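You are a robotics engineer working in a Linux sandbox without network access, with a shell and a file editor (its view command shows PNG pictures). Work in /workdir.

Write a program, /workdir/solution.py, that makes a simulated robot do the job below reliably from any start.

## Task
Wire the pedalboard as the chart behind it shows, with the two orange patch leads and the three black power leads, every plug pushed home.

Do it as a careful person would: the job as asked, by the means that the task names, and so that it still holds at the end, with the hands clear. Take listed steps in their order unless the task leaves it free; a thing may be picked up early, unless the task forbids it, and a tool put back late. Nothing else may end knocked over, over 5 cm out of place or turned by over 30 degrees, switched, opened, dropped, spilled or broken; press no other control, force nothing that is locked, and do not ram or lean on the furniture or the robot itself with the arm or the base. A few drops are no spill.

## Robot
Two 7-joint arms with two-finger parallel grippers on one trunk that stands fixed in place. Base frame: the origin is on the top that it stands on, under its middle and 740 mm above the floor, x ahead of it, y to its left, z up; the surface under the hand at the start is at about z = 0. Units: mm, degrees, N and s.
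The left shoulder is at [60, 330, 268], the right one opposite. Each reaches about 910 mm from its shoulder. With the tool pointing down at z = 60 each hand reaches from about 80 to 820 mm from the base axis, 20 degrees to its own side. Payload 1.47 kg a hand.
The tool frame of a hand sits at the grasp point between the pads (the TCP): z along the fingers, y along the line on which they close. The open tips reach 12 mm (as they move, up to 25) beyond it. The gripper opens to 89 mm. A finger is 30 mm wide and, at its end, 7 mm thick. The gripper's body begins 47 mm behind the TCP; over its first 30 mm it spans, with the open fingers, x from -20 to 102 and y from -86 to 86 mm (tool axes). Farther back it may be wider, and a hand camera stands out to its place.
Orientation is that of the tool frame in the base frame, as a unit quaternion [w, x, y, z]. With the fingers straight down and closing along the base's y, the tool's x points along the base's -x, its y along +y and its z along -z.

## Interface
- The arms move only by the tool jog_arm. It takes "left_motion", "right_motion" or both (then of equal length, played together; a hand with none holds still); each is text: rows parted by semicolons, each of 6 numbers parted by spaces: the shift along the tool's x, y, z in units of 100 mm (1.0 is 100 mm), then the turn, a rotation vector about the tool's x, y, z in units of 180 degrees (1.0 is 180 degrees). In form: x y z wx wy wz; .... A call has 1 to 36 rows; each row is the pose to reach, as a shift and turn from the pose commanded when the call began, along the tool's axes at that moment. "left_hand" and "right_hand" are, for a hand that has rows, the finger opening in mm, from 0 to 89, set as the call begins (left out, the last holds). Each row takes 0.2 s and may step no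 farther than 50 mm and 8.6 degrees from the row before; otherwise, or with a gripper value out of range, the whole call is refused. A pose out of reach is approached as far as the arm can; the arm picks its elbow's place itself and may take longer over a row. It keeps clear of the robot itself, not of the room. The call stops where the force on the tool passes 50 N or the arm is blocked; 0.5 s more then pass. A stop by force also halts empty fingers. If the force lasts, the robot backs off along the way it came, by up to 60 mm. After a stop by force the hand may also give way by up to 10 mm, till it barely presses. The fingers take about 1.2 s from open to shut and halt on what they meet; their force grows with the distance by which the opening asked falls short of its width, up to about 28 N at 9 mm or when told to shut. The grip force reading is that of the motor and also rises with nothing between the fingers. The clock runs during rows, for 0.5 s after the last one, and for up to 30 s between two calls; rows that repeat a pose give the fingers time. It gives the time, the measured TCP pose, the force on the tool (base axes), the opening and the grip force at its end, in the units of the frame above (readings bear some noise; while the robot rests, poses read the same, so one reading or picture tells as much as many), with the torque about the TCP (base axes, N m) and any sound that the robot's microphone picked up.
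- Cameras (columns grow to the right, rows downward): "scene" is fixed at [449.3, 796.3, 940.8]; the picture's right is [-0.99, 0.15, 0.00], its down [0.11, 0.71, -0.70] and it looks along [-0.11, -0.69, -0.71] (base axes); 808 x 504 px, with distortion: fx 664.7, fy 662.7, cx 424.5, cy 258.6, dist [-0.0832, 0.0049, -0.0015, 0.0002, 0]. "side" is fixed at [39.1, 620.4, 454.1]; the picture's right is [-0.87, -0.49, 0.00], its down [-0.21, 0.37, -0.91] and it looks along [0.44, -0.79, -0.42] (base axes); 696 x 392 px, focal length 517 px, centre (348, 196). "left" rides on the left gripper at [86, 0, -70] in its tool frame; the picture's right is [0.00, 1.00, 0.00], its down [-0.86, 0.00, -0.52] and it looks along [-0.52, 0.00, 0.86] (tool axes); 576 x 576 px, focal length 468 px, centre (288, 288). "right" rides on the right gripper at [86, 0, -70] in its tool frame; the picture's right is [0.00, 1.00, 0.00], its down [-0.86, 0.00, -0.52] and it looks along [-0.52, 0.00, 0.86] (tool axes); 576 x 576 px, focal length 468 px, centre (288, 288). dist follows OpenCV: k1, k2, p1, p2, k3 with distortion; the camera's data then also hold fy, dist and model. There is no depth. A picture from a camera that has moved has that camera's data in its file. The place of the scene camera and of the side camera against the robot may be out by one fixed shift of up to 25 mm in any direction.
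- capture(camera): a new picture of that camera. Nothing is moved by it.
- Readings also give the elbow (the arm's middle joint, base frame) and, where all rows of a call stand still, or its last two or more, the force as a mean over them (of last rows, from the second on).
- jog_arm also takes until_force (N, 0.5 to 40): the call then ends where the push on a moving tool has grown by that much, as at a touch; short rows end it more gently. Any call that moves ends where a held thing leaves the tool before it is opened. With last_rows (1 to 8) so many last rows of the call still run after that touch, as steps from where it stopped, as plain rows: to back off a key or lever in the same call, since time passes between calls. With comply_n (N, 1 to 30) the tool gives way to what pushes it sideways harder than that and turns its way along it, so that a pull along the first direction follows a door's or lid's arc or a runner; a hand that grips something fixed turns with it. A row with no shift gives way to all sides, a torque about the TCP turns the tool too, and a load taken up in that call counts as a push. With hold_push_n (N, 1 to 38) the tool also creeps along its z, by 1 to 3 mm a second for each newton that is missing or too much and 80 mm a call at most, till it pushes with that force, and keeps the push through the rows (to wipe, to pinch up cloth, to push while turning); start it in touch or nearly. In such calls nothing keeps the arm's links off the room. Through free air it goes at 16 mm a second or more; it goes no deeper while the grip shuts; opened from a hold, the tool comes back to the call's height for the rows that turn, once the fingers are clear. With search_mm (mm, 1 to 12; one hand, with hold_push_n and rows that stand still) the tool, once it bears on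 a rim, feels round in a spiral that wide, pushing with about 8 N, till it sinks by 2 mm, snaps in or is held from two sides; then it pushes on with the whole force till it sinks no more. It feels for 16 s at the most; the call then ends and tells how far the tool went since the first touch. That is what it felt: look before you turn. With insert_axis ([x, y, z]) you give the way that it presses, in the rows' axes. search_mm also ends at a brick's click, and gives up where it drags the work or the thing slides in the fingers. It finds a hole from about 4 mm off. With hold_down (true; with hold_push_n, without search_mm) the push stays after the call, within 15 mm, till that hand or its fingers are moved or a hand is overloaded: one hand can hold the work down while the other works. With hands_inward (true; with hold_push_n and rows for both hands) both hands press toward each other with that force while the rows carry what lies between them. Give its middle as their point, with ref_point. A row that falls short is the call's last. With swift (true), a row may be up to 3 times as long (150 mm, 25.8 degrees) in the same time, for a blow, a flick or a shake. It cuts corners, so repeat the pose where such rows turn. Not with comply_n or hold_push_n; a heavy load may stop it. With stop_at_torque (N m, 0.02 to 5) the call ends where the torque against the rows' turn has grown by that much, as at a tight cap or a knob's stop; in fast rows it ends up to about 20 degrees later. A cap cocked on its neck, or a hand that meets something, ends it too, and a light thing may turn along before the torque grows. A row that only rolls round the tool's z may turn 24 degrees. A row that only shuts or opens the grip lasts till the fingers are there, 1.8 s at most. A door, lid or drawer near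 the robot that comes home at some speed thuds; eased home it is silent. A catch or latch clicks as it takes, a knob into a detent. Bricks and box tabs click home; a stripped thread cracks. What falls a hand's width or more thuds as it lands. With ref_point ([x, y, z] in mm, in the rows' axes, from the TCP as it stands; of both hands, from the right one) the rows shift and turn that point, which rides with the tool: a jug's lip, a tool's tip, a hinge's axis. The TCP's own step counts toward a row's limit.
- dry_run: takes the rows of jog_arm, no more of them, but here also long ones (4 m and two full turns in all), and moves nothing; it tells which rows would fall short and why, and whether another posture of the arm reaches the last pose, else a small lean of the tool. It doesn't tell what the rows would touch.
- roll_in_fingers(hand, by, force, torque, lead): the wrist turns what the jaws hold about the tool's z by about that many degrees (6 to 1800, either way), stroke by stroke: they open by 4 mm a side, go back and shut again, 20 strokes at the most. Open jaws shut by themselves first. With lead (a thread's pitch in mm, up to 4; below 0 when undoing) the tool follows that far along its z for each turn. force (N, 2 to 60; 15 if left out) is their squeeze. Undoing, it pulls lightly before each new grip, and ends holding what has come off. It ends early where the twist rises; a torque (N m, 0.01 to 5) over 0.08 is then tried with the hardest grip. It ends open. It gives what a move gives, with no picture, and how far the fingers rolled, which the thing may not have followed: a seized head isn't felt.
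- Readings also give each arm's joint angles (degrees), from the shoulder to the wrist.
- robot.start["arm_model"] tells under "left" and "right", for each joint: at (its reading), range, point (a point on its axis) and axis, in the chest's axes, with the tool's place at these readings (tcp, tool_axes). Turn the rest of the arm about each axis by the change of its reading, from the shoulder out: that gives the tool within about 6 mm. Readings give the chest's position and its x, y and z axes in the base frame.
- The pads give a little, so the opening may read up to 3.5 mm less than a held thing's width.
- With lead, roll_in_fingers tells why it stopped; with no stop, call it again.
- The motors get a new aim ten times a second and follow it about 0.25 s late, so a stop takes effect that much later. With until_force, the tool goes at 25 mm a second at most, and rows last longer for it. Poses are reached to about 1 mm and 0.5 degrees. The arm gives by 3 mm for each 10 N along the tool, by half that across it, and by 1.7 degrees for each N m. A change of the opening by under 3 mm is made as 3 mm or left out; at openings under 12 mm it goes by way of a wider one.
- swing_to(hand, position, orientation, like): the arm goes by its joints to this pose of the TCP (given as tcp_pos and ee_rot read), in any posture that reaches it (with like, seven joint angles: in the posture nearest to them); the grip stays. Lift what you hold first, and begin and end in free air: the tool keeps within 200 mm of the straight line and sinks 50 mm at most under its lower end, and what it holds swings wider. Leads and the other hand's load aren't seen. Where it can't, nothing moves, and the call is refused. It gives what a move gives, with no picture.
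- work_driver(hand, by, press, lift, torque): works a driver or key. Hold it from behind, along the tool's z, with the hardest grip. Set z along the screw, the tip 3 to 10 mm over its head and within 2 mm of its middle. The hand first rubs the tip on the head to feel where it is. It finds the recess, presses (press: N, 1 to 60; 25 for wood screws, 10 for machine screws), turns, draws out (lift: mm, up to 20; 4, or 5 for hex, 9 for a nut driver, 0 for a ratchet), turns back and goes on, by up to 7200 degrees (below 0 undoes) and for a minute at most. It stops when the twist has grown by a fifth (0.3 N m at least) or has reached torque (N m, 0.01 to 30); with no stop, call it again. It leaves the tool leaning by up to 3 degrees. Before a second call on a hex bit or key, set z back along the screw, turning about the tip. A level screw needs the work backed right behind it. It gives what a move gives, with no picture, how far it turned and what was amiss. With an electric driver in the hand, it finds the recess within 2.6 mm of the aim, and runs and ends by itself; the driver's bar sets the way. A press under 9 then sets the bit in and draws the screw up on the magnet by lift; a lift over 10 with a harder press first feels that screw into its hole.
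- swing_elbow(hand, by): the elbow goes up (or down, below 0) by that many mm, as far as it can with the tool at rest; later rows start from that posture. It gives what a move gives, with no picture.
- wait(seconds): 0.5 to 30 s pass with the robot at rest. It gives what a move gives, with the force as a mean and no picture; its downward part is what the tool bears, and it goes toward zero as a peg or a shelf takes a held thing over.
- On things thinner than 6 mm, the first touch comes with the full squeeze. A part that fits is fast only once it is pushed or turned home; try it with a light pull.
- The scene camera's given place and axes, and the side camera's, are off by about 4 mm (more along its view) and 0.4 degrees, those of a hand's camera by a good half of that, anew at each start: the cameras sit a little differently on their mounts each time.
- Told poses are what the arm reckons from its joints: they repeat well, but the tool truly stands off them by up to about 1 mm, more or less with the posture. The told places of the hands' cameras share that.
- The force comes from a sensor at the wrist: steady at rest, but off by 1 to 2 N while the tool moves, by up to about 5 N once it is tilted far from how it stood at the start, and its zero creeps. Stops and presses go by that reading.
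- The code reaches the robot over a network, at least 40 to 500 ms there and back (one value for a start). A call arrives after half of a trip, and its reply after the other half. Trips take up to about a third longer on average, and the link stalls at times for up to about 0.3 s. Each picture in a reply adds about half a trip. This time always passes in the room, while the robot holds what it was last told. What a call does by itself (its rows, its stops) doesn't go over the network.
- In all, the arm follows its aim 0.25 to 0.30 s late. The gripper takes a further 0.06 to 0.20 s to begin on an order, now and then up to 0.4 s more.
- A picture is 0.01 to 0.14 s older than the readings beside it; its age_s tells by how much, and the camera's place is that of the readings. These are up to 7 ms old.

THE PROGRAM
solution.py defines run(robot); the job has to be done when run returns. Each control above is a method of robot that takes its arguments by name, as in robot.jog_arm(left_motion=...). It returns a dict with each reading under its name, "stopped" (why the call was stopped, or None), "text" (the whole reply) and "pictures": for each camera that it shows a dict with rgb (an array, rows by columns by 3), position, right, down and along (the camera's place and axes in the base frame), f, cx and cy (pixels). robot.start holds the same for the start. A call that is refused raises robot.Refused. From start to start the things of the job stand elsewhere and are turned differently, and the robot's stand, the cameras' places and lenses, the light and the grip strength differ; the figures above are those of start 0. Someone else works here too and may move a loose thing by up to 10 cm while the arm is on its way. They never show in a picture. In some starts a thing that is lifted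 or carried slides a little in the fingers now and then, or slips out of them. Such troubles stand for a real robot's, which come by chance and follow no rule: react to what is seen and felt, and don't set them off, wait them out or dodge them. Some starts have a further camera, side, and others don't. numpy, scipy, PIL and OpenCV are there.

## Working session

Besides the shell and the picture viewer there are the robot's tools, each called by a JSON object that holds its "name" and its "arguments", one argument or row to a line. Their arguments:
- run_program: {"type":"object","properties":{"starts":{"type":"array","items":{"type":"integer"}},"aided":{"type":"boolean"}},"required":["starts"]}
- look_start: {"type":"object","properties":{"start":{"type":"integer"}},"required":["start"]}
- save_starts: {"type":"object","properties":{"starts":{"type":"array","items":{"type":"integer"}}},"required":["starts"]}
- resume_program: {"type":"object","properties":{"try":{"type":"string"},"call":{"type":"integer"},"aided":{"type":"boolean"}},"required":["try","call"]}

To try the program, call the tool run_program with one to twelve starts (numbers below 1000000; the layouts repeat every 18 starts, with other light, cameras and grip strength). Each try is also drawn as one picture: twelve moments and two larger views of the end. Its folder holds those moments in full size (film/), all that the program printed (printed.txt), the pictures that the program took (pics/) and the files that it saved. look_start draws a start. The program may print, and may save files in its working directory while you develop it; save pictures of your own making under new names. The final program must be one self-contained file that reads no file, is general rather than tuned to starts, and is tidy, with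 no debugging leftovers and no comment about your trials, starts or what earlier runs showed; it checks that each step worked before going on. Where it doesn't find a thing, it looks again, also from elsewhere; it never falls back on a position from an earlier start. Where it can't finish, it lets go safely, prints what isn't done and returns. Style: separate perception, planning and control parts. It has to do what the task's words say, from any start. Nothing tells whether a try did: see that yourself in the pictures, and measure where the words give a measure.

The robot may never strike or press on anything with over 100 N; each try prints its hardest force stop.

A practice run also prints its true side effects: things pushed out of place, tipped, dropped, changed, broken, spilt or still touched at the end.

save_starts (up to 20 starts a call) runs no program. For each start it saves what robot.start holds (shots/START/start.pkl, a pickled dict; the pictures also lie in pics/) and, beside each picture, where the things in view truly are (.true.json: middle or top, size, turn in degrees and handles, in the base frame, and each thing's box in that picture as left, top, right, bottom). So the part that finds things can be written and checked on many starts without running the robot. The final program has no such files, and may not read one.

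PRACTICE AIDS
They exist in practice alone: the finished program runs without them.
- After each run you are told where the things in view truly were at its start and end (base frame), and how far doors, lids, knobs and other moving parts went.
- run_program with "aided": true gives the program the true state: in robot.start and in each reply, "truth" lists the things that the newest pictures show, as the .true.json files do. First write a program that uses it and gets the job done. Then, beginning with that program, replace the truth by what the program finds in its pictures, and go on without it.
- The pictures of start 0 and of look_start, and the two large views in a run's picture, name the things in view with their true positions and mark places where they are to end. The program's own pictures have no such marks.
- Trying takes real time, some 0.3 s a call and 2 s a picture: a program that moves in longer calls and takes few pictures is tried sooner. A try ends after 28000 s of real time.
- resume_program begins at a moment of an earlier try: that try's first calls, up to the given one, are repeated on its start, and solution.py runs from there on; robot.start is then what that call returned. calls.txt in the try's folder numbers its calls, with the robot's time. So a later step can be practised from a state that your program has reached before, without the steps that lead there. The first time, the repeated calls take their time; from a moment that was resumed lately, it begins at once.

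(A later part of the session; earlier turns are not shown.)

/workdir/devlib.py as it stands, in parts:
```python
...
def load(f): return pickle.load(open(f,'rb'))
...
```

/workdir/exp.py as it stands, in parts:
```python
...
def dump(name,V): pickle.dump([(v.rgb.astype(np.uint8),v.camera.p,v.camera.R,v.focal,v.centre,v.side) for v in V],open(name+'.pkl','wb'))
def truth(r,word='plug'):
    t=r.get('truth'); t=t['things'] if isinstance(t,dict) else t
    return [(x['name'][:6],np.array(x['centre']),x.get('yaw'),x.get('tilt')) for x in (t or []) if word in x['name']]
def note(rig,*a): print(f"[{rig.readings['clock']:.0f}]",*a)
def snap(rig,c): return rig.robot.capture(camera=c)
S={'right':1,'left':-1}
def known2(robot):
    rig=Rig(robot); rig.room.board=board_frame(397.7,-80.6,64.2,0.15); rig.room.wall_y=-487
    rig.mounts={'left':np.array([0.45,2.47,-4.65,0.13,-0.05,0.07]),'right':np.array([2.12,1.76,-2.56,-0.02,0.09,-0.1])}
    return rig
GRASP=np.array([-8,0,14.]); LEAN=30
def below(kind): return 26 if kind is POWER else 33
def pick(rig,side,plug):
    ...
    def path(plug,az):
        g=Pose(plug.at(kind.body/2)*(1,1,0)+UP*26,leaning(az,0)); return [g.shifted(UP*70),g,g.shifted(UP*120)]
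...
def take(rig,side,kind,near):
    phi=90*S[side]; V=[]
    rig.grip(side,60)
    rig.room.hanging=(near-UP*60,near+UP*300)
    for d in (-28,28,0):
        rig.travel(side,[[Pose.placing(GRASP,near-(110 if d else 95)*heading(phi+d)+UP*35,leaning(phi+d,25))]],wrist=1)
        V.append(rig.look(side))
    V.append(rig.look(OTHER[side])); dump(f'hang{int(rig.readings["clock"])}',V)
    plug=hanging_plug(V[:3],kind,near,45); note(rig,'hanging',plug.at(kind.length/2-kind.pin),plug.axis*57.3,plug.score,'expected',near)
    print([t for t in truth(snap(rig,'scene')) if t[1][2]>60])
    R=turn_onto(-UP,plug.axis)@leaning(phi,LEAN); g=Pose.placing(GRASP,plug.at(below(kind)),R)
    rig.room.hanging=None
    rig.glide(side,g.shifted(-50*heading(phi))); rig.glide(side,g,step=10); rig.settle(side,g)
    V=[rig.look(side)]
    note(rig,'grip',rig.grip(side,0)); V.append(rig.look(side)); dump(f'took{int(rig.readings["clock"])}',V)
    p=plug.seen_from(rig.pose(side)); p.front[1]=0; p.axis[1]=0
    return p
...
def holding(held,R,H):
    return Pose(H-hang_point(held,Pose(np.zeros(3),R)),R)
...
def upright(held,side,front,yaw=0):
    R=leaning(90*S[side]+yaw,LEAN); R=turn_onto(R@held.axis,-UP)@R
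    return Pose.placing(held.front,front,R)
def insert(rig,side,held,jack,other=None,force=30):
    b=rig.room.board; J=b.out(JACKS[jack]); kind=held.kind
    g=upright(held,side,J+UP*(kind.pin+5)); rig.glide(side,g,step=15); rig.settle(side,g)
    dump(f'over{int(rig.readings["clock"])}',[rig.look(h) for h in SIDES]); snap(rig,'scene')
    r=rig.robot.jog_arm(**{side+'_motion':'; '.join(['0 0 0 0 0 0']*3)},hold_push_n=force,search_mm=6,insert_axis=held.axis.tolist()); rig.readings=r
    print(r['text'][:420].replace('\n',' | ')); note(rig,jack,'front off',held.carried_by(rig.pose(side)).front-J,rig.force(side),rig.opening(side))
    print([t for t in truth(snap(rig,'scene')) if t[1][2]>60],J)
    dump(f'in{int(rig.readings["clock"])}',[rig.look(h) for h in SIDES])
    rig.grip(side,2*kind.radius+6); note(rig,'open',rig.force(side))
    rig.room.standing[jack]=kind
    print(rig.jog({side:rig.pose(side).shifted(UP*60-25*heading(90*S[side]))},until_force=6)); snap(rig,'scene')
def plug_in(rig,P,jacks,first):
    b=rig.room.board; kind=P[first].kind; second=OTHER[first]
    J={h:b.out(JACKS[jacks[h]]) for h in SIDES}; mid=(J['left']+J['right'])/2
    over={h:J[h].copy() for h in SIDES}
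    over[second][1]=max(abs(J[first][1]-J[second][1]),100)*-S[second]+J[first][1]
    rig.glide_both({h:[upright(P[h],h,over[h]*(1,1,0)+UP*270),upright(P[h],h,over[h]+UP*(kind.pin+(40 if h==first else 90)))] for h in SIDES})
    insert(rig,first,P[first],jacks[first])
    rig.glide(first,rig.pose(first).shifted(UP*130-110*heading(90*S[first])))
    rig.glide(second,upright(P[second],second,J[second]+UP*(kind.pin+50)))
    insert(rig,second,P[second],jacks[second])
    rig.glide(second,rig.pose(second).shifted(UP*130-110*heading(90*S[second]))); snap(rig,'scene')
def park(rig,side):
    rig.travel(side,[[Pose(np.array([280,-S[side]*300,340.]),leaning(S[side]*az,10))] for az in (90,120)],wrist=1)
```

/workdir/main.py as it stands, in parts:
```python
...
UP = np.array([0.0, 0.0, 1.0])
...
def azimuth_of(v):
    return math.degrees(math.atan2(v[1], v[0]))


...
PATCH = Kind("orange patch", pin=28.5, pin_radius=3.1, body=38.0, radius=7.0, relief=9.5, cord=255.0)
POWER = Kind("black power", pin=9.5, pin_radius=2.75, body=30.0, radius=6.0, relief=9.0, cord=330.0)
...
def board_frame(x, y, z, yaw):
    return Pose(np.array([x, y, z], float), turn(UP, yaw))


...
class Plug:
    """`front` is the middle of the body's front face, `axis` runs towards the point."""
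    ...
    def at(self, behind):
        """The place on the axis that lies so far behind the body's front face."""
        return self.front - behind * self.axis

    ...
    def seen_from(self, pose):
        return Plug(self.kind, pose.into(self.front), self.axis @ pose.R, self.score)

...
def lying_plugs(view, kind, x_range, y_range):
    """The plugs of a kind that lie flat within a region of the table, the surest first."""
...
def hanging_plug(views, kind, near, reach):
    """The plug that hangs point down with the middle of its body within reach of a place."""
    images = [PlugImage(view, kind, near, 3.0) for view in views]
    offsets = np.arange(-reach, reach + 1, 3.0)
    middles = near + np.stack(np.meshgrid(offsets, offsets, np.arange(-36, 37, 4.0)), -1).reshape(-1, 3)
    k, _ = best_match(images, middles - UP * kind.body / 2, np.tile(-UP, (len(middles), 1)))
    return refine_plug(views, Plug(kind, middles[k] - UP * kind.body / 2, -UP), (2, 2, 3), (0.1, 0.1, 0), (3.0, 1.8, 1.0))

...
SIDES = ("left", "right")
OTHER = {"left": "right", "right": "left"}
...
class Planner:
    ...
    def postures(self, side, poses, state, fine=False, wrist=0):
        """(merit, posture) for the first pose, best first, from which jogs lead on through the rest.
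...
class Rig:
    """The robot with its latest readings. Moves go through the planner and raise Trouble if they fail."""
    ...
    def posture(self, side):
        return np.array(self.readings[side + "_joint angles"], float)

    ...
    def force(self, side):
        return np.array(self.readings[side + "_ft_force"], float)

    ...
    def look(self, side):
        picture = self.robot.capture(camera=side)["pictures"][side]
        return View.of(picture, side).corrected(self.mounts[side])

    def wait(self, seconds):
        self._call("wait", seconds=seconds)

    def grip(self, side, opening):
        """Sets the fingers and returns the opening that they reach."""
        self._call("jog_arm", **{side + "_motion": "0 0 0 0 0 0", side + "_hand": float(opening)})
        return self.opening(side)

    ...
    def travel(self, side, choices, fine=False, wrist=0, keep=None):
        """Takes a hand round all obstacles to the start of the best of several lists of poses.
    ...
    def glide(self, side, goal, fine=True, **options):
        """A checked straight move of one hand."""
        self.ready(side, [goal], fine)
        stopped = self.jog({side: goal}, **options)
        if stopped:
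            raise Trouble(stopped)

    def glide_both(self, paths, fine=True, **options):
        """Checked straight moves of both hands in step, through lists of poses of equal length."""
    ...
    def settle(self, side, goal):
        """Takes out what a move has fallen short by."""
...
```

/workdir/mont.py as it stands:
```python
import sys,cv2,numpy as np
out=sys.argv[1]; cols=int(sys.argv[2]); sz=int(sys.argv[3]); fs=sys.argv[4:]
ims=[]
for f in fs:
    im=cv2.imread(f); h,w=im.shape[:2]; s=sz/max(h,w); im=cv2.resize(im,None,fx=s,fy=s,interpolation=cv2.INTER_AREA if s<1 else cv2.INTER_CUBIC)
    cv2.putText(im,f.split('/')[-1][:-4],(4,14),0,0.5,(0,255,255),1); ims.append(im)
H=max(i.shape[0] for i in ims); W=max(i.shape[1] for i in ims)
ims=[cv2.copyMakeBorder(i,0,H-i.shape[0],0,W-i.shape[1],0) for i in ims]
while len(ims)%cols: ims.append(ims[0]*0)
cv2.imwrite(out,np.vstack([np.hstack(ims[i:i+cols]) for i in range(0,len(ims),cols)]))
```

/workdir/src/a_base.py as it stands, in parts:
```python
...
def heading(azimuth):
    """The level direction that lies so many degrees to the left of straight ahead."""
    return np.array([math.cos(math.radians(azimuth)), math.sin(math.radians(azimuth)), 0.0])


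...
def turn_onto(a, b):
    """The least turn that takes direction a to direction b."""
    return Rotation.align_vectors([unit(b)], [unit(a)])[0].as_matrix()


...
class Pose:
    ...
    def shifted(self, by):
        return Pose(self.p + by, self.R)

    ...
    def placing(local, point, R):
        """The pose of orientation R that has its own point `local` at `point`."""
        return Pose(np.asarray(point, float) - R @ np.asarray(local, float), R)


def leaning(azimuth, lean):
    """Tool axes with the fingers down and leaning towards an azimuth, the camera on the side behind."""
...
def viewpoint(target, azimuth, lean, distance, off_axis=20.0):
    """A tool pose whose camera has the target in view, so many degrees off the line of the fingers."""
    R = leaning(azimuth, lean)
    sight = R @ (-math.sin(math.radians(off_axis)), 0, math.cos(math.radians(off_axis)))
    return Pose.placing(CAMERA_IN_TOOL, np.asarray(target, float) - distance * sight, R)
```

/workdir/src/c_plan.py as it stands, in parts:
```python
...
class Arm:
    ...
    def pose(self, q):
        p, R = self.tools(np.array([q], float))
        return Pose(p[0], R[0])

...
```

View /workdir/tmp/b.png

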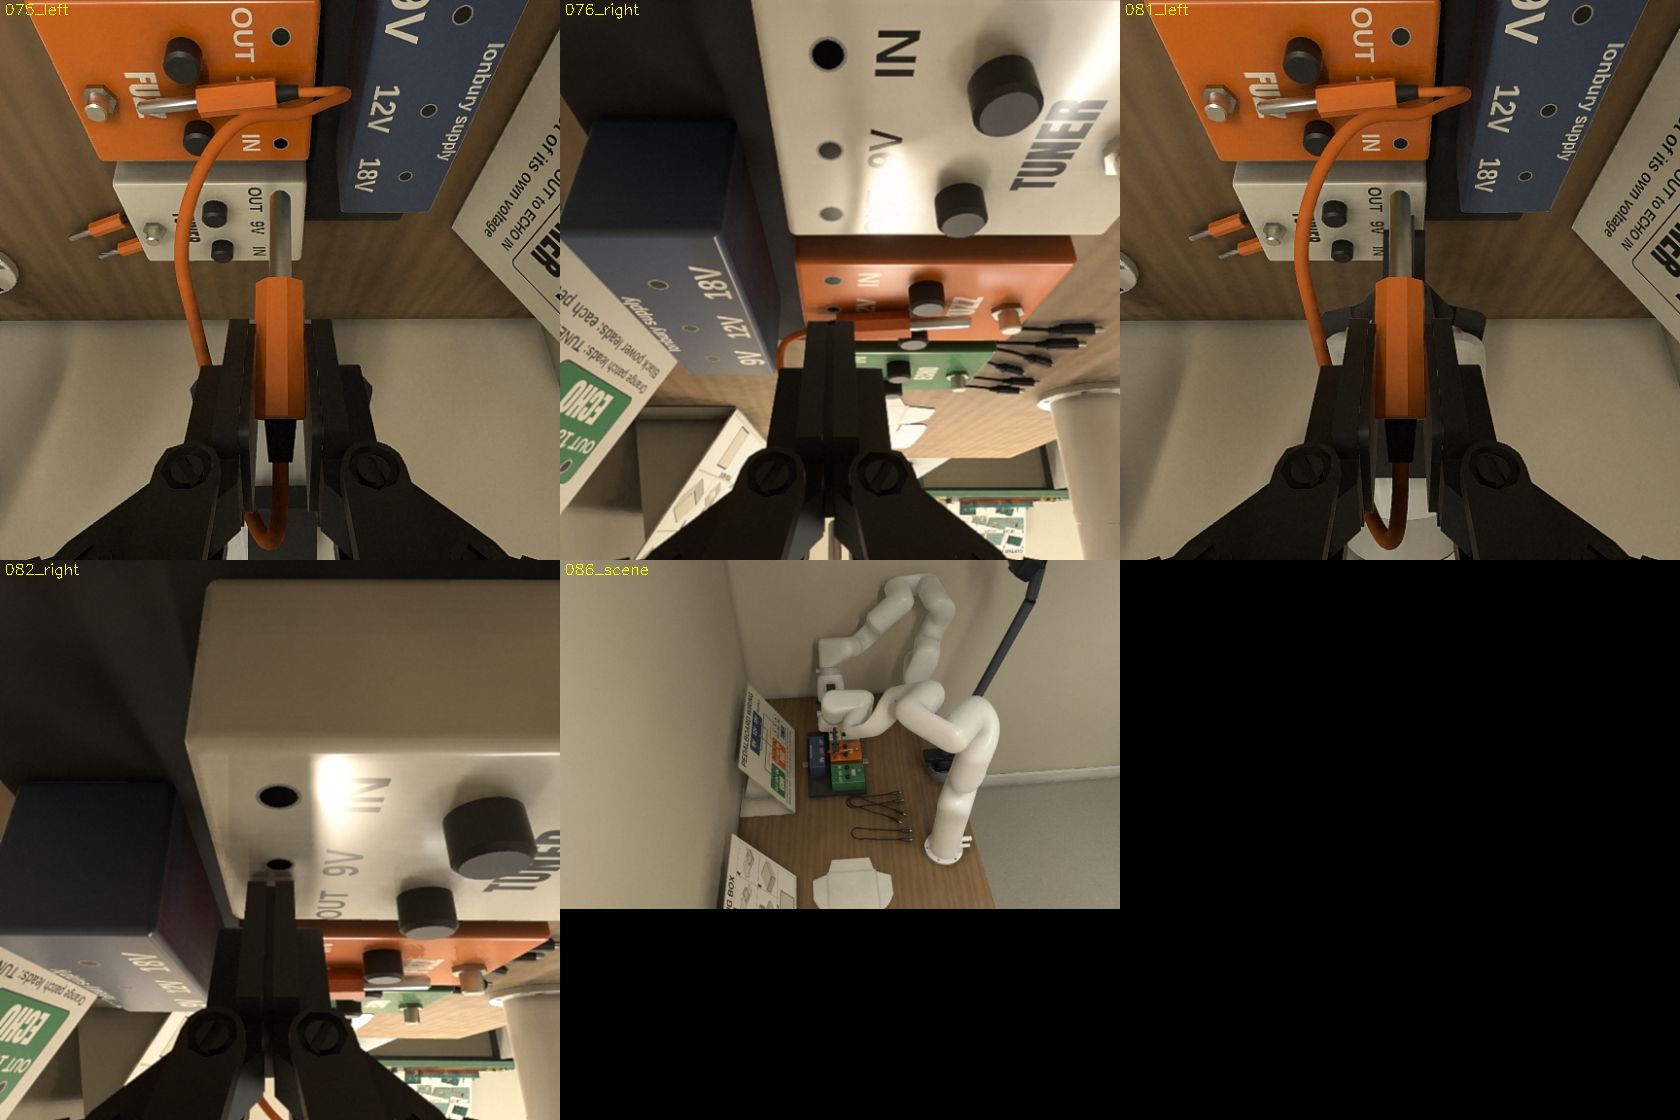

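```bash
cd /workdir && cat >> exp.py <<'E'
FLIP=np.diag([-1.,-1,1])
def hang_truth(rig,label):
    r=snap(rig,'scene'); r2=snap(rig,'scene'); note(rig,label,[(t[1],t[2],t[3]) for t in truth(r)+truth(r2) if 60<t[1][2]<345])
def take2(rig,side,kind,near,wait=12):
    phi=90*S[side]; V=[]
    rig.grip(side,60)
    rig.room.hanging=(near-UP*60,near+UP*300)
    for d in (-28,28,0):
        rig.travel(side,[[Pose.placing(GRASP,near-(115 if d else 100)*heading(phi+d)+UP*50,leaning(phi+d,25))]],wrist=1)
        if not V: rig.wait(wait)
        V.append(rig.look(side))
    V.append(rig.look(OTHER[side])); dump(f'hang{int(rig.readings["clock"])}',V)
    plug=hanging_plug(V[:3],kind,near,45); note(rig,'hanging',plug.at(kind.length/2-kind.pin),plug.axis*57.3,plug.score,'expected',near)
    hang_truth(rig,'truth')
    R=turn_onto(-UP,plug.axis)@leaning(phi,LEAN); g=Pose.placing(GRASP,plug.at(below(kind)),R)
    rig.room.hanging=None
    rig.glide(side,g.shifted(-50*heading(phi))); rig.glide(side,g,step=10); rig.settle(side,g)
    V=[rig.look(side)]
    note(rig,'grip',rig.grip(side,0)); V.append(rig.look(side)); dump(f'took{int(rig.readings["clock"])}',V)
    p=plug.seen_from(rig.pose(side)); p.front[1]=0; p.axis[1]=0
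    return p
def first_half(rig,X,held,H):
    Y=OTHER[X]; kind=held.kind; s=S[X]
    F=FLIP if held.axis[0]<0 else np.eye(3)
    rig.glide(X,rig.pose(X).shifted(UP*(kind.cord+130)))
    rig.travel(X,[[holding(held,leaning(s*90,lean)@F,H)] for lean in (15,30)],keep=lambda p,R:(p[:,2]>kind.cord+120)&(R[:,2,2]<-0.7))
    return take2(rig,Y,kind,H)
def swap(rig,X,held,py,H,lean):
    Y=OTHER[X]; kind=held.kind; s=S[X]
    F=FLIP if held.axis[0]<0 else np.eye(3)
    hy=holding(py,leaning(-s*90,10),H); far=np.array([0,s*1.,0])
    x0=rig.pose(X); mid=(x0.p[2]+rig.pose(Y).p[2])/2
    xe=Pose.placing(held.at(kind.body/2),H-far*25+UP*25,leaning(s*90,lean)@F)
    rig.glide_both({Y:[Pose(H*(1,1,0)+far*70+UP*(mid),leaning(-s*90,30)),hy],
                    X:[Pose(H*(1,1,0)-far*100+UP*(mid),leaning(s*90,30)@F),xe]})
    snap(rig,'scene'); note(rig,'swapped',rig.force('left'),rig.force('right'),rig.posture(X),hy.p)
E
cat > solution.py <<'E'
import sys; sys.path.insert(0,'/workdir')
from exp import *
def run(robot):
    rig=known2(robot); b=rig.room.board
    park(rig,'right'); H=np.array([270,0,230.])
    V=[]
    for az,lean,y in ((0,-12,170),(-90,-12,170),(180,-12,170)):
        try: rig.travel('left',[[viewpoint(np.array([250,y,0.]),az,lean,340,17)]]); V.append(rig.look('left'))
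        except Trouble as e: print(az,e)
    dump('table',V)
    P=lying_plugs(V[1],POWER,(80,520),(-60,340)); note(rig,[(p.front,round(p.score,2)) for p in P])
    held=pick(rig,'left',Plug(POWER,np.array([165,290,6.]),heading(172)))
    py=first_half(rig,'left',held,H)
    pickle.dump((held,py),open('/workdir/tmp/held.pkl','wb')) if False else print('HELD',held.front.tolist(),held.axis.tolist(),py.front.tolist(),py.axis.tolist())
    swap(rig,'left',held,py,H,55)
    rig.grip('left',60)
    rig.glide('left',rig.pose('left').shifted(np.array([0,70,30.]))); hang_truth(rig,'released')
    px=take2(rig,'left',POWER,H)
E
```

```text
(no output)
```

{"name": "run_program", "arguments": {
  "starts": [2],
  "aided": true
}}

```text
start 2: the program crashed; ended at 21 s after 10 calls; force stops 0; side effects: none; picture: runs/010_start2/film.png
truly, at the start (base frame, mm): orange patch lead middle [339.0, -262.0, 4.0]; orange patch plug middle [237.0, -267.0, 7.0], turned -64.0 degrees; orange patch plug middle [253.0, -299.0, 7.0], turned -64.0 degrees; orange patch lead middle [508.0, -425.0, 3.0]; orange patch plug middle [427.0, -365.0, 7.0], turned -116.0 degrees; orange patch plug middle [411.0, -397.0, 7.0], turned -116.0 degrees; black power lead middle [289.0, 114.0, 3.0]; black power plug middle [183.0, 125.0, 6.0], turned -86.0 degrees; black power plug middle [185.0, 89.0, 6.0], turned -86.0 degrees; black power lead middle [285.0, 139.0, 5.0]; black power plug middle [204.0, 206.0, 6.0], turned -123.0 degrees; black power plug middle [184.0, 175.0, 6.0], turned -123.0 degrees; black power lead middle [282.0, 256.0, 3.0]; black power plug middle [180.0, 289.0, 6.0], turned -98.0 degrees; black power plug middle [175.0, 253.0, 6.0], turned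 -98.0 degrees; wiring chart middle [648.0, -60.0, 133.0], turned -89.0 degrees
truly, at the end (base frame, mm): orange patch lead middle [339.0, -262.0, 4.0]; orange patch plug middle [237.0, -267.0, 7.0], turned -64.0 degrees; orange patch plug middle [253.0, -299.0, 7.0], turned -64.0 degrees; orange patch lead middle [508.0, -425.0, 3.0]; orange patch plug middle [427.0, -365.0, 7.0], turned -116.0 degrees; orange patch plug middle [411.0, -397.0, 7.0], turned -116.0 degrees; black power lead middle [289.0, 114.0, 3.0]; black power plug middle [183.0, 125.0, 6.0], turned -86.0 degrees; black power plug middle [185.0, 89.0, 6.0], turned -86.0 degrees; black power lead middle [285.0, 139.0, 5.0]; black power plug middle [204.0, 206.0, 6.0], turned -123.0 degrees; black power plug middle [184.0, 175.0, 6.0], turned -123.0 degrees; black power lead middle [282.0, 256.0, 3.0]; black power plug middle [180.0, 289.0, 6.0], turned -98.0 degrees; black power plug middle [175.0, 253.0, 6.0], turned -98.0 degrees; white shipping box lid flap middle [370.0, 367.0, 2.0], turned to 0.0 degrees (shut 90.0, open 0.0)
truly, parts that move: white shipping box lid flap turns from 90 (shut) to 0 (open) degrees: 0 at the start, 0 to 0 on the way, 0 at the end
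[18] [(array([171.8, 182.6,   6. ]), 0.51), (array([170.9,  88.4,   6. ]), 0.5), (array([191.3, 212.4,   6. ]), 0.49), (array([168.3, 124.1,   6. ]), 0.47), (array([187. , 248.2,   6. ]), 0.38), (array([163.3, 245.4,   6. ]), 0.37), (array([347.8, 132.9,   6. ]), 0.34), (array([295.9, 232.2,   6. ]), 0.27), (array([222. , 243.4,   6. ]), 0.26), (array([287. , 233.5,   6. ]), 0.26)]
Traceback (most recent call last):
  File "solution.py", line 12, in run
    held=pick(rig,'left',Plug(POWER,np.array([165,290,6.]),heading(172)))
  File "/workdir/exp.py", line 22, in pick
    k=rig.travel(side,[path(plug,az),path(plug,az+180)],fine=True); note(rig,'way round',k)
  File "/workdir/main.py", line 919, in travel
    raise Trouble(f"the {side} hand has no free way to {np.round(choices[0][0].p)}")
main.Trouble: the left hand has no free way to [180. 288.  96.]
```

```bash
cd /workdir && cat > layouts.py <<'E'
import sys,time,pickle,json,glob; sys.path.insert(0,'/workdir')
from main import *
np.set_printoptions(precision=0,suppress=True,linewidth=200)
BOARDS={0:(399.4,-130),5:(283,-185),6:(300,-70),9:(346,-225),11:(376,-165),17:(345,-130)}
def layout(i):
    s=pickle.load(open(f'/workdir/shots/{i}/start.pkl','rb')); P={}
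    for f in sorted(glob.glob(f'/workdir/shots/{i}/pics/*.true.json')):
        for t in json.load(open(f))['things']:
            if 'plug' in t['name']:
                k=PATCH if 'orange' in t['name'] else POWER; ax=heading(t['yaw']-90)
                P[tuple(t['centre'])]=Plug(k,np.array(t['centre'])+ax*(k.length/2-k.pin),ax)
    x,y=BOARDS.get(i,(398,-80))
    return s,board_frame(x,y,64.3,0),y-408,list(P.values())
class Fake:
    class Refused(Exception): pass
    def __init__(s,start): s.start=start
E
cat > tmp/f1.py <<'E'
import sys; sys.path.insert(0,'/workdir')
from layouts import *
FLIP=np.diag([-1.,-1,1])
for i in range(18):
    s,b,w,P=layout(i); rig=Rig(Fake(s)); rig.room.board=b; rig.room.wall_y=w
    for p in sorted(P,key=lambda p:p.front[1]):
        out={}
        for side in SIDES:
            if side=='left' and p.front[1]<-330: continue
            st={side:(rig.posture(side),28)}; o=''
            for lean in (-20,0,15,30,45,58):
                ok=0
                for k,F in enumerate((np.eye(3),FLIP)):
                    R=leaning(azimuth_of(p.axis),lean)@F
                    corners=np.array([(16,0,25),(-16,0,25)])@R.T; low=corners[np.argmin(corners[:,2])]
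                    loc=(0,0,25) if lean==0 else R.T@low
                    g=Pose.placing(loc,p.at(p.kind.body/2)*(1,1,0)+UP*(p.front[2]-p.kind.radius+1),R)
                    if rig.planner.postures(side,[g.shifted(UP*70),g],st,True): ok|=1<<k
                o+='.CTB'[ok]
            out[side[0]]=o
        print(i,p.kind.name[:3],p.at(p.kind.body/2),round(azimuth_of(-p.axis)),out)
E
timeout 570 python3 tmp/f1.py > tmp/f1.txt; grep -v "'[lr]': '.[CTB]" tmp/f1.txt | head -50; wc -l tmp/f1.txt; head -30 tmp/f1.txt
```

```text
1 ora [ 291. -272.    7.] -10 {'l': '......', 'r': '......'}
3 ora [ 357. -425.    7.] 17 {'r': '....B.'}
4 ora [ 258. -380.    7.] 11 {'r': '..BBBT'}
5 ora [ 194. -376.    7.] -21 {'r': '......'}
5 bla [128.  20.   6.] -1 {'l': '...B..', 'r': '...B..'}
5 bla [129.  56.   6.] -1 {'l': '...BBT', 'r': '...BBT'}
6 ora [ 158. -411.    7.] -22 {'r': '......'}
6 ora [ 172. -378.    7.] -22 {'r': '...B..'}
6 bla [98. 34.  6.] -7 {'l': '......', 'r': '......'}
6 bla [102.  70.   6.] -7 {'l': '......', 'r': '......'}
7 ora [ 186. -381.    7.] -38 {'r': '......'}
7 ora [ 209. -353.    7.] -38 {'r': '...B..'}
9 ora [ 179. -348.    7.] -12 {'r': '......'}
10 ora [ 396. -283.    7.] -12 {'l': '......', 'r': '...B..'}
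10 ora [ 270. -285.    7.] -25 {'l': 'B.....', 'r': '...BBT'}
11 ora [ 162. -469.    7.] 8 {'r': 'C.BBBT'}
12 ora [ 356. -443.    7.] 13 {'r': '......'}
12 bla [260. 112.   6.] 25 {'l': 'B.....', 'r': 'B.....'}
12 bla [401. 127.   6.] -30 {'l': 'B.....', 'r': 'B.....'}
13 ora [ 324. -446.    7.] -31 {'r': '......'}
13 ora [ 393. -279.    7.] -8 {'l': '......', 'r': '......'}
15 bla [403. 131.   6.] -14 {'l': '......', 'r': '......'}
16 ora [ 366. -441.    7.] 0 {'r': '......'}
17 ora [ 215. -368.    7.] 2 {'r': '..BBBT'}
180 tmp/f1.txt
0 ora [ 290. -393.    7.] 4 {'r': '.BBBBT'}
0 ora [ 288. -357.    7.] 4 {'r': '.BBBBT'}
0 ora [ 191. -305.    7.] -3 {'l': 'BBBBT.', 'r': '.CCBT.'}
0 ora [ 193. -269.    7.] -3 {'l': 'BBTT..', 'r': '.C.T..'}
0 bla [201.  25.   6.] 23 {'l': 'CBBBB.', 'r': 'CBBBB.'}
0 bla [186.  58.   6.] 28 {'l': 'CCBBBT', 'r': 'CCBBBT'}
0 bla [252. 121.   6.] -16 {'l': 'BBBBBT', 'r': 'BBBBBT'}
0 bla [287. 175.   6.] -32 {'l': 'BBBBBT', 'r': 'BBBBBT'}
0 bla [366. 195.   6.] -6 {'l': 'BBBB..', 'r': 'BBBB..'}
0 bla [369. 231.   6.] -6 {'l': 'BBBB..', 'r': 'BBBB..'}
1 ora [ 342. -394.    7.] 25 {'r': 'BBBBB.'}
1 ora [ 330. -357.    7.] 29 {'r': 'BBBBB.'}
1 ora [ 287. -307.    7.] -8 {'l': 'BBB...', 'r': 'CBBBBT'}
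1 ora [ 291. -272.    7.] -10 {'l': '......', 'r': '......'}
1 bla [248.  93.   6.] 37 {'l': 'BBB...', 'r': 'BBB...'}
1 bla [226. 121.   6.] 37 {'l': 'BBBBBT', 'r': 'BBBBBT'}
1 bla [316. 184.   6.] 14 {'l': 'BBBBB.', 'r': 'BBBBB.'}
1 bla [307. 219.   6.] 14 {'l': 'BBBBB.', 'r': 'BBBB..'}
1 bla [205. 251.   6.] 22 {'l': 'CBBBBT', 'r': 'BBBB..'}
1 bla [192. 284.   6.] 22 {'l': '.BTBBT', 'r': 'BBBB..'}
2 ora [ 420. -401.    7.] -26 {'r': 'BBB...'}
2 ora [ 436. -369.    7.] -26 {'r': 'BBTT..'}
2 ora [ 262. -295.    7.] 26 {'l': 'BBBT..', 'r': '.CBT..'}
2 ora [ 246. -263.    7.] 26 {'l': 'BBT...', 'r': '.CT...'}
2 bla [185.  89.   6.] 4 {'l': 'BBBB..', 'r': 'BBBB..'}
2 bla [183. 125.   6.] 4 {'l': 'BBBBBT', 'r': 'BBBBBT'}
2 bla [184. 175.   6.] -33 {'l': 'CBBBBT', 'r': 'BBBBBT'}
2 bla [204. 206.   6.] -33 {'l': '.BBBBT', 'r': 'BBBBBT'}
2 bla [175. 253.   6.] -8 {'l': '.CBBBT', 'r': 'BBBBBT'}
2 bla [180. 289.   6.] -8 {'l': '.CCBBT', 'r': 'BBBBBT'}
```

```bash
cd /workdir && cat > solution.py <<'E'
import sys; sys.path.insert(0,'/workdir')
from exp import *
def run(robot):
    rig=known2(robot); b=rig.room.board
    park(rig,'right'); H=np.array([270,0,230.])
    held=pick(rig,'left',Plug(POWER,np.array([191.3,212.4,6.]),heading(147)))
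    py=first_half(rig,'left',held,H)
    print('HELD',held.front.tolist(),held.axis.tolist(),py.front.tolist(),py.axis.tolist())
    swap(rig,'left',held,py,H,55)
    rig.grip('left',60)
    rig.glide('left',rig.pose('left').shifted(np.array([0,70,30.]))); hang_truth(rig,'released')
    px=take2(rig,'left',POWER,H)
E
```

```text
(no output)
```

{"name": "run_program", "arguments": {
  "starts": [2],
  "aided": true
}}

```text
start 2: the program ran to its end; ended at 93 s after 61 calls; force stops 0; side effects: pb power1 a is still touched; pb power1 b is still touched; picture: runs/011_start2/film.png
truly, at the start (base frame, mm): orange patch lead middle [339.0, -262.0, 4.0]; orange patch plug middle [237.0, -267.0, 7.0], turned -64.0 degrees; orange patch plug middle [253.0, -299.0, 7.0], turned -64.0 degrees; orange patch lead middle [508.0, -425.0, 3.0]; orange patch plug middle [427.0, -365.0, 7.0], turned -116.0 degrees; orange patch plug middle [411.0, -397.0, 7.0], turned -116.0 degrees; black power lead middle [289.0, 114.0, 3.0]; black power plug middle [183.0, 125.0, 6.0], turned -86.0 degrees; black power plug middle [185.0, 89.0, 6.0], turned -86.0 degrees; black power lead middle [285.0, 139.0, 5.0]; black power plug middle [204.0, 206.0, 6.0], turned -123.0 degrees; black power plug middle [184.0, 175.0, 6.0], turned -123.0 degrees; black power lead middle [282.0, 256.0, 3.0]; black power plug middle [180.0, 289.0, 6.0], turned -98.0 degrees; black power plug middle [175.0, 253.0, 6.0], turned -98.0 degrees; wiring chart middle [648.0, -60.0, 133.0], turned -89.0 degrees
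truly, at the end (base frame, mm): orange patch lead middle [339.0, -262.0, 4.0]; orange patch plug middle [237.0, -267.0, 7.0], turned -64.0 degrees; orange patch plug middle [253.0, -299.0, 7.0], turned -64.0 degrees; orange patch lead middle [508.0, -425.0, 3.0]; orange patch plug middle [427.0, -365.0, 7.0], turned -116.0 degrees; orange patch plug middle [411.0, -397.0, 7.0], turned -116.0 degrees; black power lead middle [289.0, 114.0, 3.0]; black power plug middle [183.0, 125.0, 6.0], turned -86.0 degrees; black power plug middle [185.0, 90.0, 6.0], turned -86.0 degrees; black power lead middle [286.0, -19.0, 413.0]; black power plug middle [275.0, -15.0, 229.0], turned -164.0 degrees; black power plug middle [270.0, -67.0, 511.0], turned 14.0 degrees; black power lead middle [282.0, 256.0, 3.0]; black power plug middle [180.0, 289.0, 6.0], turned -98.0 degrees; black power plug middle [175.0, 253.0, 6.0], turned -98.0 degrees; wiring chart middle [648.0, -60.0, 133.0], turned -89.0 degrees
truly, parts that move: white shipping box lid flap turns from 90 (shut) to 0 (open) degrees: 0 at the start, 0 to 0 on the way, 0 at the end
[12] way round 0
[12] close [191.7 213.1   6. ] 146.77018761632934 0.444707989692688 [  91.3  -86.   -60.9  175.1  -61.    88.4 -126.2]
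None [204.8 204.9  25.7]
[16] grip 11.2
[48] hanging [265.6   3.8 229. ] [ -5.1   2.7 -57. ] 0.7893980145454407 expected [270.   0. 230.]
[48] truth [(array([266.,   4., 228.]), 16.0, 6), (array([266.,   4., 228.]), 16.0, 6)]
[56] grip 11.7
HELD [15.393461314047949, -0.22433043207232797, 19.64085408644975] [0.9999912756102107, 0.001658129833629932, -0.003833967777422073] [4.385742572408398, 0.0, 36.05461740038159] [0.4994958306422982, 0.0, 0.8663155016112725]
[60] swapped [-0.2  0.7 -0.5] [ 0.2  0.  -0.3] [ 76.  -59.9 -40.6 169.6  11.3  22.4 120.8] [270.  -74.4 534. ]
[63] released [(array([274., -15., 230.]), -164.0, 16), (array([274., -15., 230.]), -164.0, 16)]
[84] hanging [274.4 -15.4 228.8] [  0.8 -17.  -54.7] 0.7009199261665344 expected [270.   0. 230.]
[84] truth [(array([274., -15., 230.]), -164.0, 16), (array([274., -15., 230.]), -164.0, 16)]
[93] grip 11.7
```

```bash
cd /workdir && tail -3 runs/011_start2/calls.txt; python3 mont.py tmp/b.png 4 480 $(ls runs/011_start2/pics/*_left.png runs/011_start2/pics/*_right.png | sort | tail -n +3 | head -16); cat > solution.py <<'E'
import sys; sys.path.insert(0,'/workdir')
from exp import *
def resumed(robot):
    s=pickle.load(open('/workdir/shots/2/start.pkl','rb'))
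    class F: start=s
    rig=known2(F); rig.robot=robot; rig.readings=robot.start; return rig
def run(robot):
    rig=resumed(robot); rig.wait(0.5); H=np.array([270,0,230.])
    P={h:Plug(POWER,np.array([4.9,0,36.4]),np.array([.5,0,.866])) for h in SIDES}
    rig.glide_both({h:[upright(P[h],h,H+np.array([0,-S[h]*60,40]))] for h in SIDES}); snap(rig,'scene')
    dump('both0',[rig.look(h) for h in SIDES])
    rig.glide_both({h:[upright(P[h],h,H+np.array([S[h]*35,-S[h]*22,40]))] for h in SIDES}); snap(rig,'scene')
    dump('both1',[rig.look(h) for h in SIDES])
    rig.glide_both({h:[upright(P[h],h,H+np.array([0,-S[h]*60,40]))] for h in SIDES})
    plug_in(rig,P,{'right':'supply 12V','left':'FUZZ 12V'},'right')
E
python3 - <<'E'
p='/workdir/exp.py'; s=open(p).read()
s=s.replace("print(r['text'][:420].replace('\\n',' | '));","print([l for l in r['text'].split('\\n') if not l.startswith(('left_','right_','chest'))],[k for k in r if not k.startswith(('left_','right_','chest'))]);")
s=s.replace("rig.glide(first,rig.pose(first).shifted(UP*130-110*heading(90*S[first])))","rig.glide(first,rig.pose(first).shifted(UP*110-70*heading(90*S[first])))").replace("rig.glide(second,rig.pose(second).shifted(UP*130-110*heading(90*S[second])))","rig.glide(second,rig.pose(second).shifted(UP*110-70*heading(90*S[second])))")
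open(p,'w').write(s)
E
```

```text
59 91.3 s capture
60 93.2 s jog_arm
61 93.2 s capture
```

View /workdir/tmp/b.png

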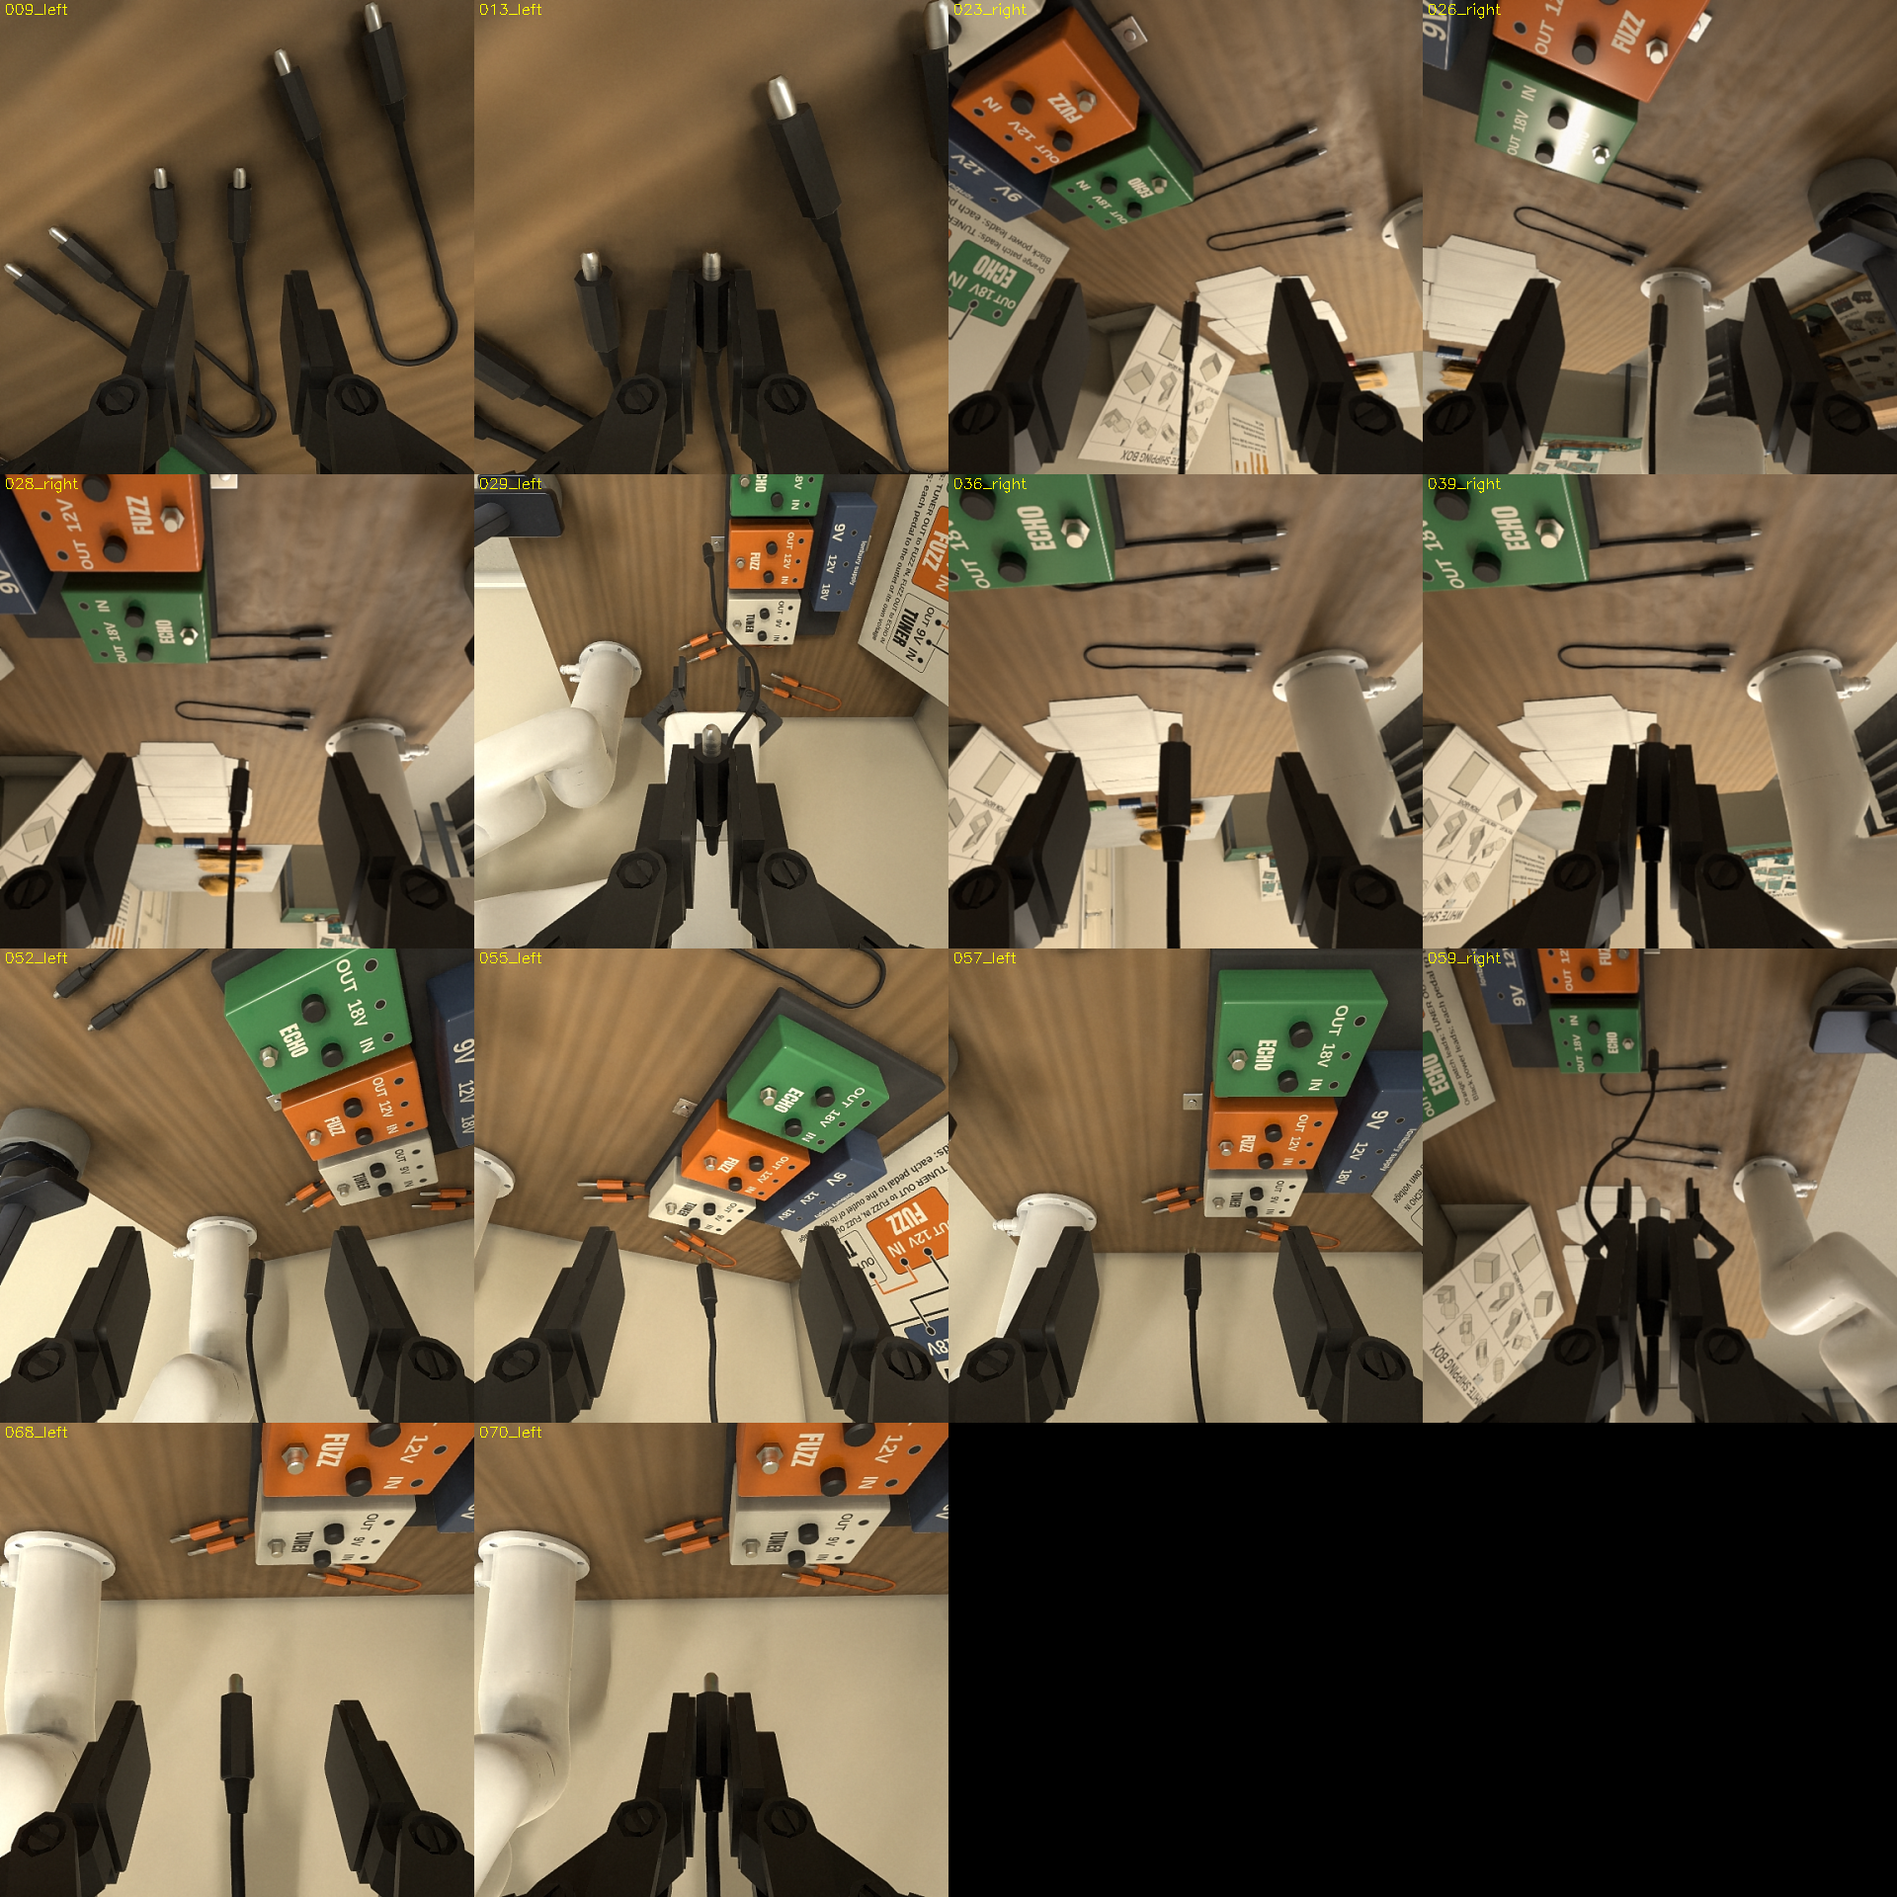

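{"name": "resume_program", "arguments": {
  "try": "011_start2",
  "call": 60,
  "aided": true
}}

```text
start 2: the program ran to its end; ended at 133 s after 40 calls; force stops 0; side effects: none; picture: runs/012_start2/film.png
truly, at the start (base frame, mm): orange patch lead middle [339.0, -262.0, 4.0]; orange patch plug middle [237.0, -267.0, 7.0], turned -64.0 degrees; orange patch plug middle [253.0, -299.0, 7.0], turned -64.0 degrees; orange patch lead middle [508.0, -425.0, 3.0]; orange patch plug middle [427.0, -365.0, 7.0], turned -116.0 degrees; orange patch plug middle [411.0, -397.0, 7.0], turned -116.0 degrees; black power lead middle [289.0, 114.0, 3.0]; black power plug middle [183.0, 125.0, 6.0], turned -86.0 degrees; black power plug middle [185.0, 89.0, 6.0], turned -86.0 degrees; black power lead middle [285.0, 139.0, 5.0]; black power plug middle [204.0, 206.0, 6.0], turned -123.0 degrees; black power plug middle [184.0, 175.0, 6.0], turned -123.0 degrees; black power lead middle [282.0, 256.0, 3.0]; black power plug middle [180.0, 289.0, 6.0], turned -98.0 degrees; black power plug middle [175.0, 253.0, 6.0], turned -98.0 degrees; wiring chart middle [648.0, -60.0, 133.0], turned -89.0 degrees
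truly, at the end (base frame, mm): orange patch plug middle [237.0, -267.0, 7.0], turned -64.0 degrees; orange patch plug middle [253.0, -299.0, 7.0], turned -64.0 degrees; orange patch lead middle [508.0, -425.0, 3.0]; orange patch plug middle [427.0, -365.0, 7.0], turned -116.0 degrees; orange patch plug middle [411.0, -397.0, 7.0], turned -116.0 degrees; black power lead middle [289.0, 114.0, 3.0]; black power plug middle [183.0, 125.0, 6.0], turned -86.0 degrees; black power plug middle [185.0, 90.0, 6.0], turned -86.0 degrees; black power lead middle [448.0, -35.0, 98.0]; black power plug middle [398.0, -80.0, 78.0], turned -168.0 degrees; black power plug middle [467.0, -80.0, 88.0], turned 16.0 degrees; black power lead middle [282.0, 256.0, 3.0]; black power plug middle [180.0, 289.0, 6.0], turned -98.0 degrees; black power plug middle [175.0, 253.0, 6.0], turned -98.0 degrees; wiring chart middle [648.0, -60.0, 133.0], turned -89.0 degrees; white shipping box lid flap middle [370.0, 367.0, 2.0], turned to 0.0 degrees (shut 90.0, open 0.0)
truly, parts that move: white shipping box lid flap turns from 90 (shut) to 0 (open) degrees: 0 at the start, 0 to 0 on the way, 0 at the end
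['clock: 109.5', "right joints allow a turn about the tool's z of: [110.0, -320.0]", 'the right tool went since the first touch: [0.8, -0.9, -7.8]', 'heard: snap', 'stopped in row 3 (right hand): it sank and bears again, or is held from two sides; the commanded pose is now the measured one'] ['stopped', 'text', 'clock', "right joints allow a turn about the tool's z of", 'the right tool went since the first touch', 'heard', 'stopped in row 3 (right hand)', 'truth', 'pictures']
[110] supply 12V front off [ 0.5  0.9 -1.9] [0.1 0.6 1.1] 11.7
[('black ', array([396.,  20., 178.]), -168.0, 1), ('black ', array([467., -80.,  88.]), 16.0, 1)] [466.7 -80.4  74.2]
[111] open [0.  0.  0.1]
None
['clock: 125.7', "left joints allow a turn about the tool's z of: [350.0, -90.0]", 'the left tool went since the first touch: [-0.1, 1.0, -6.5]', 'heard: snap', 'stopped in row 3 (left hand): it sank and bears again, or is held from two sides; the commanded pose is now the measured one'] ['stopped', 'text', 'clock', "left joints allow a turn about the tool's z of", 'the left tool went since the first touch', 'heard', 'stopped in row 3 (left hand)', 'truth', 'pictures']
[126] FUZZ 12V front off [ 0.3 -0.5 -1.5] [-0.2  0.1  0.3] 11.7
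[('black ', array([398., -80.,  78.]), -168.0, 1), ('black ', array([467., -80.,  88.]), 16.0, 0)] [397.7 -80.6  64.2]
[127] open [-0.1  0.9 -0.6]
None
```

```bash
cd /workdir && ls runs/012_start2/pics/*.png | xargs -n1 basename | tr '\n' ' '; python3 mont.py tmp/b.png 4 480 $(ls runs/012_start2/pics/*_left.png runs/012_start2/pics/*_right.png | sort | tail -n 12) $(ls runs/012_start2/pics/*_scene.png | tail -n 2)
```

```text
077_scene.png 078_left.png 079_right.png 081_scene.png 082_left.png 083_right.png 089_left.png 090_right.png 091_scene.png 093_scene.png 094_left.png 095_right.png 098_scene.png 105_left.png 106_right.png 107_scene.png 109_scene.png 110_left.png 111_right.png 114_scene.png 116_scene.png 
```

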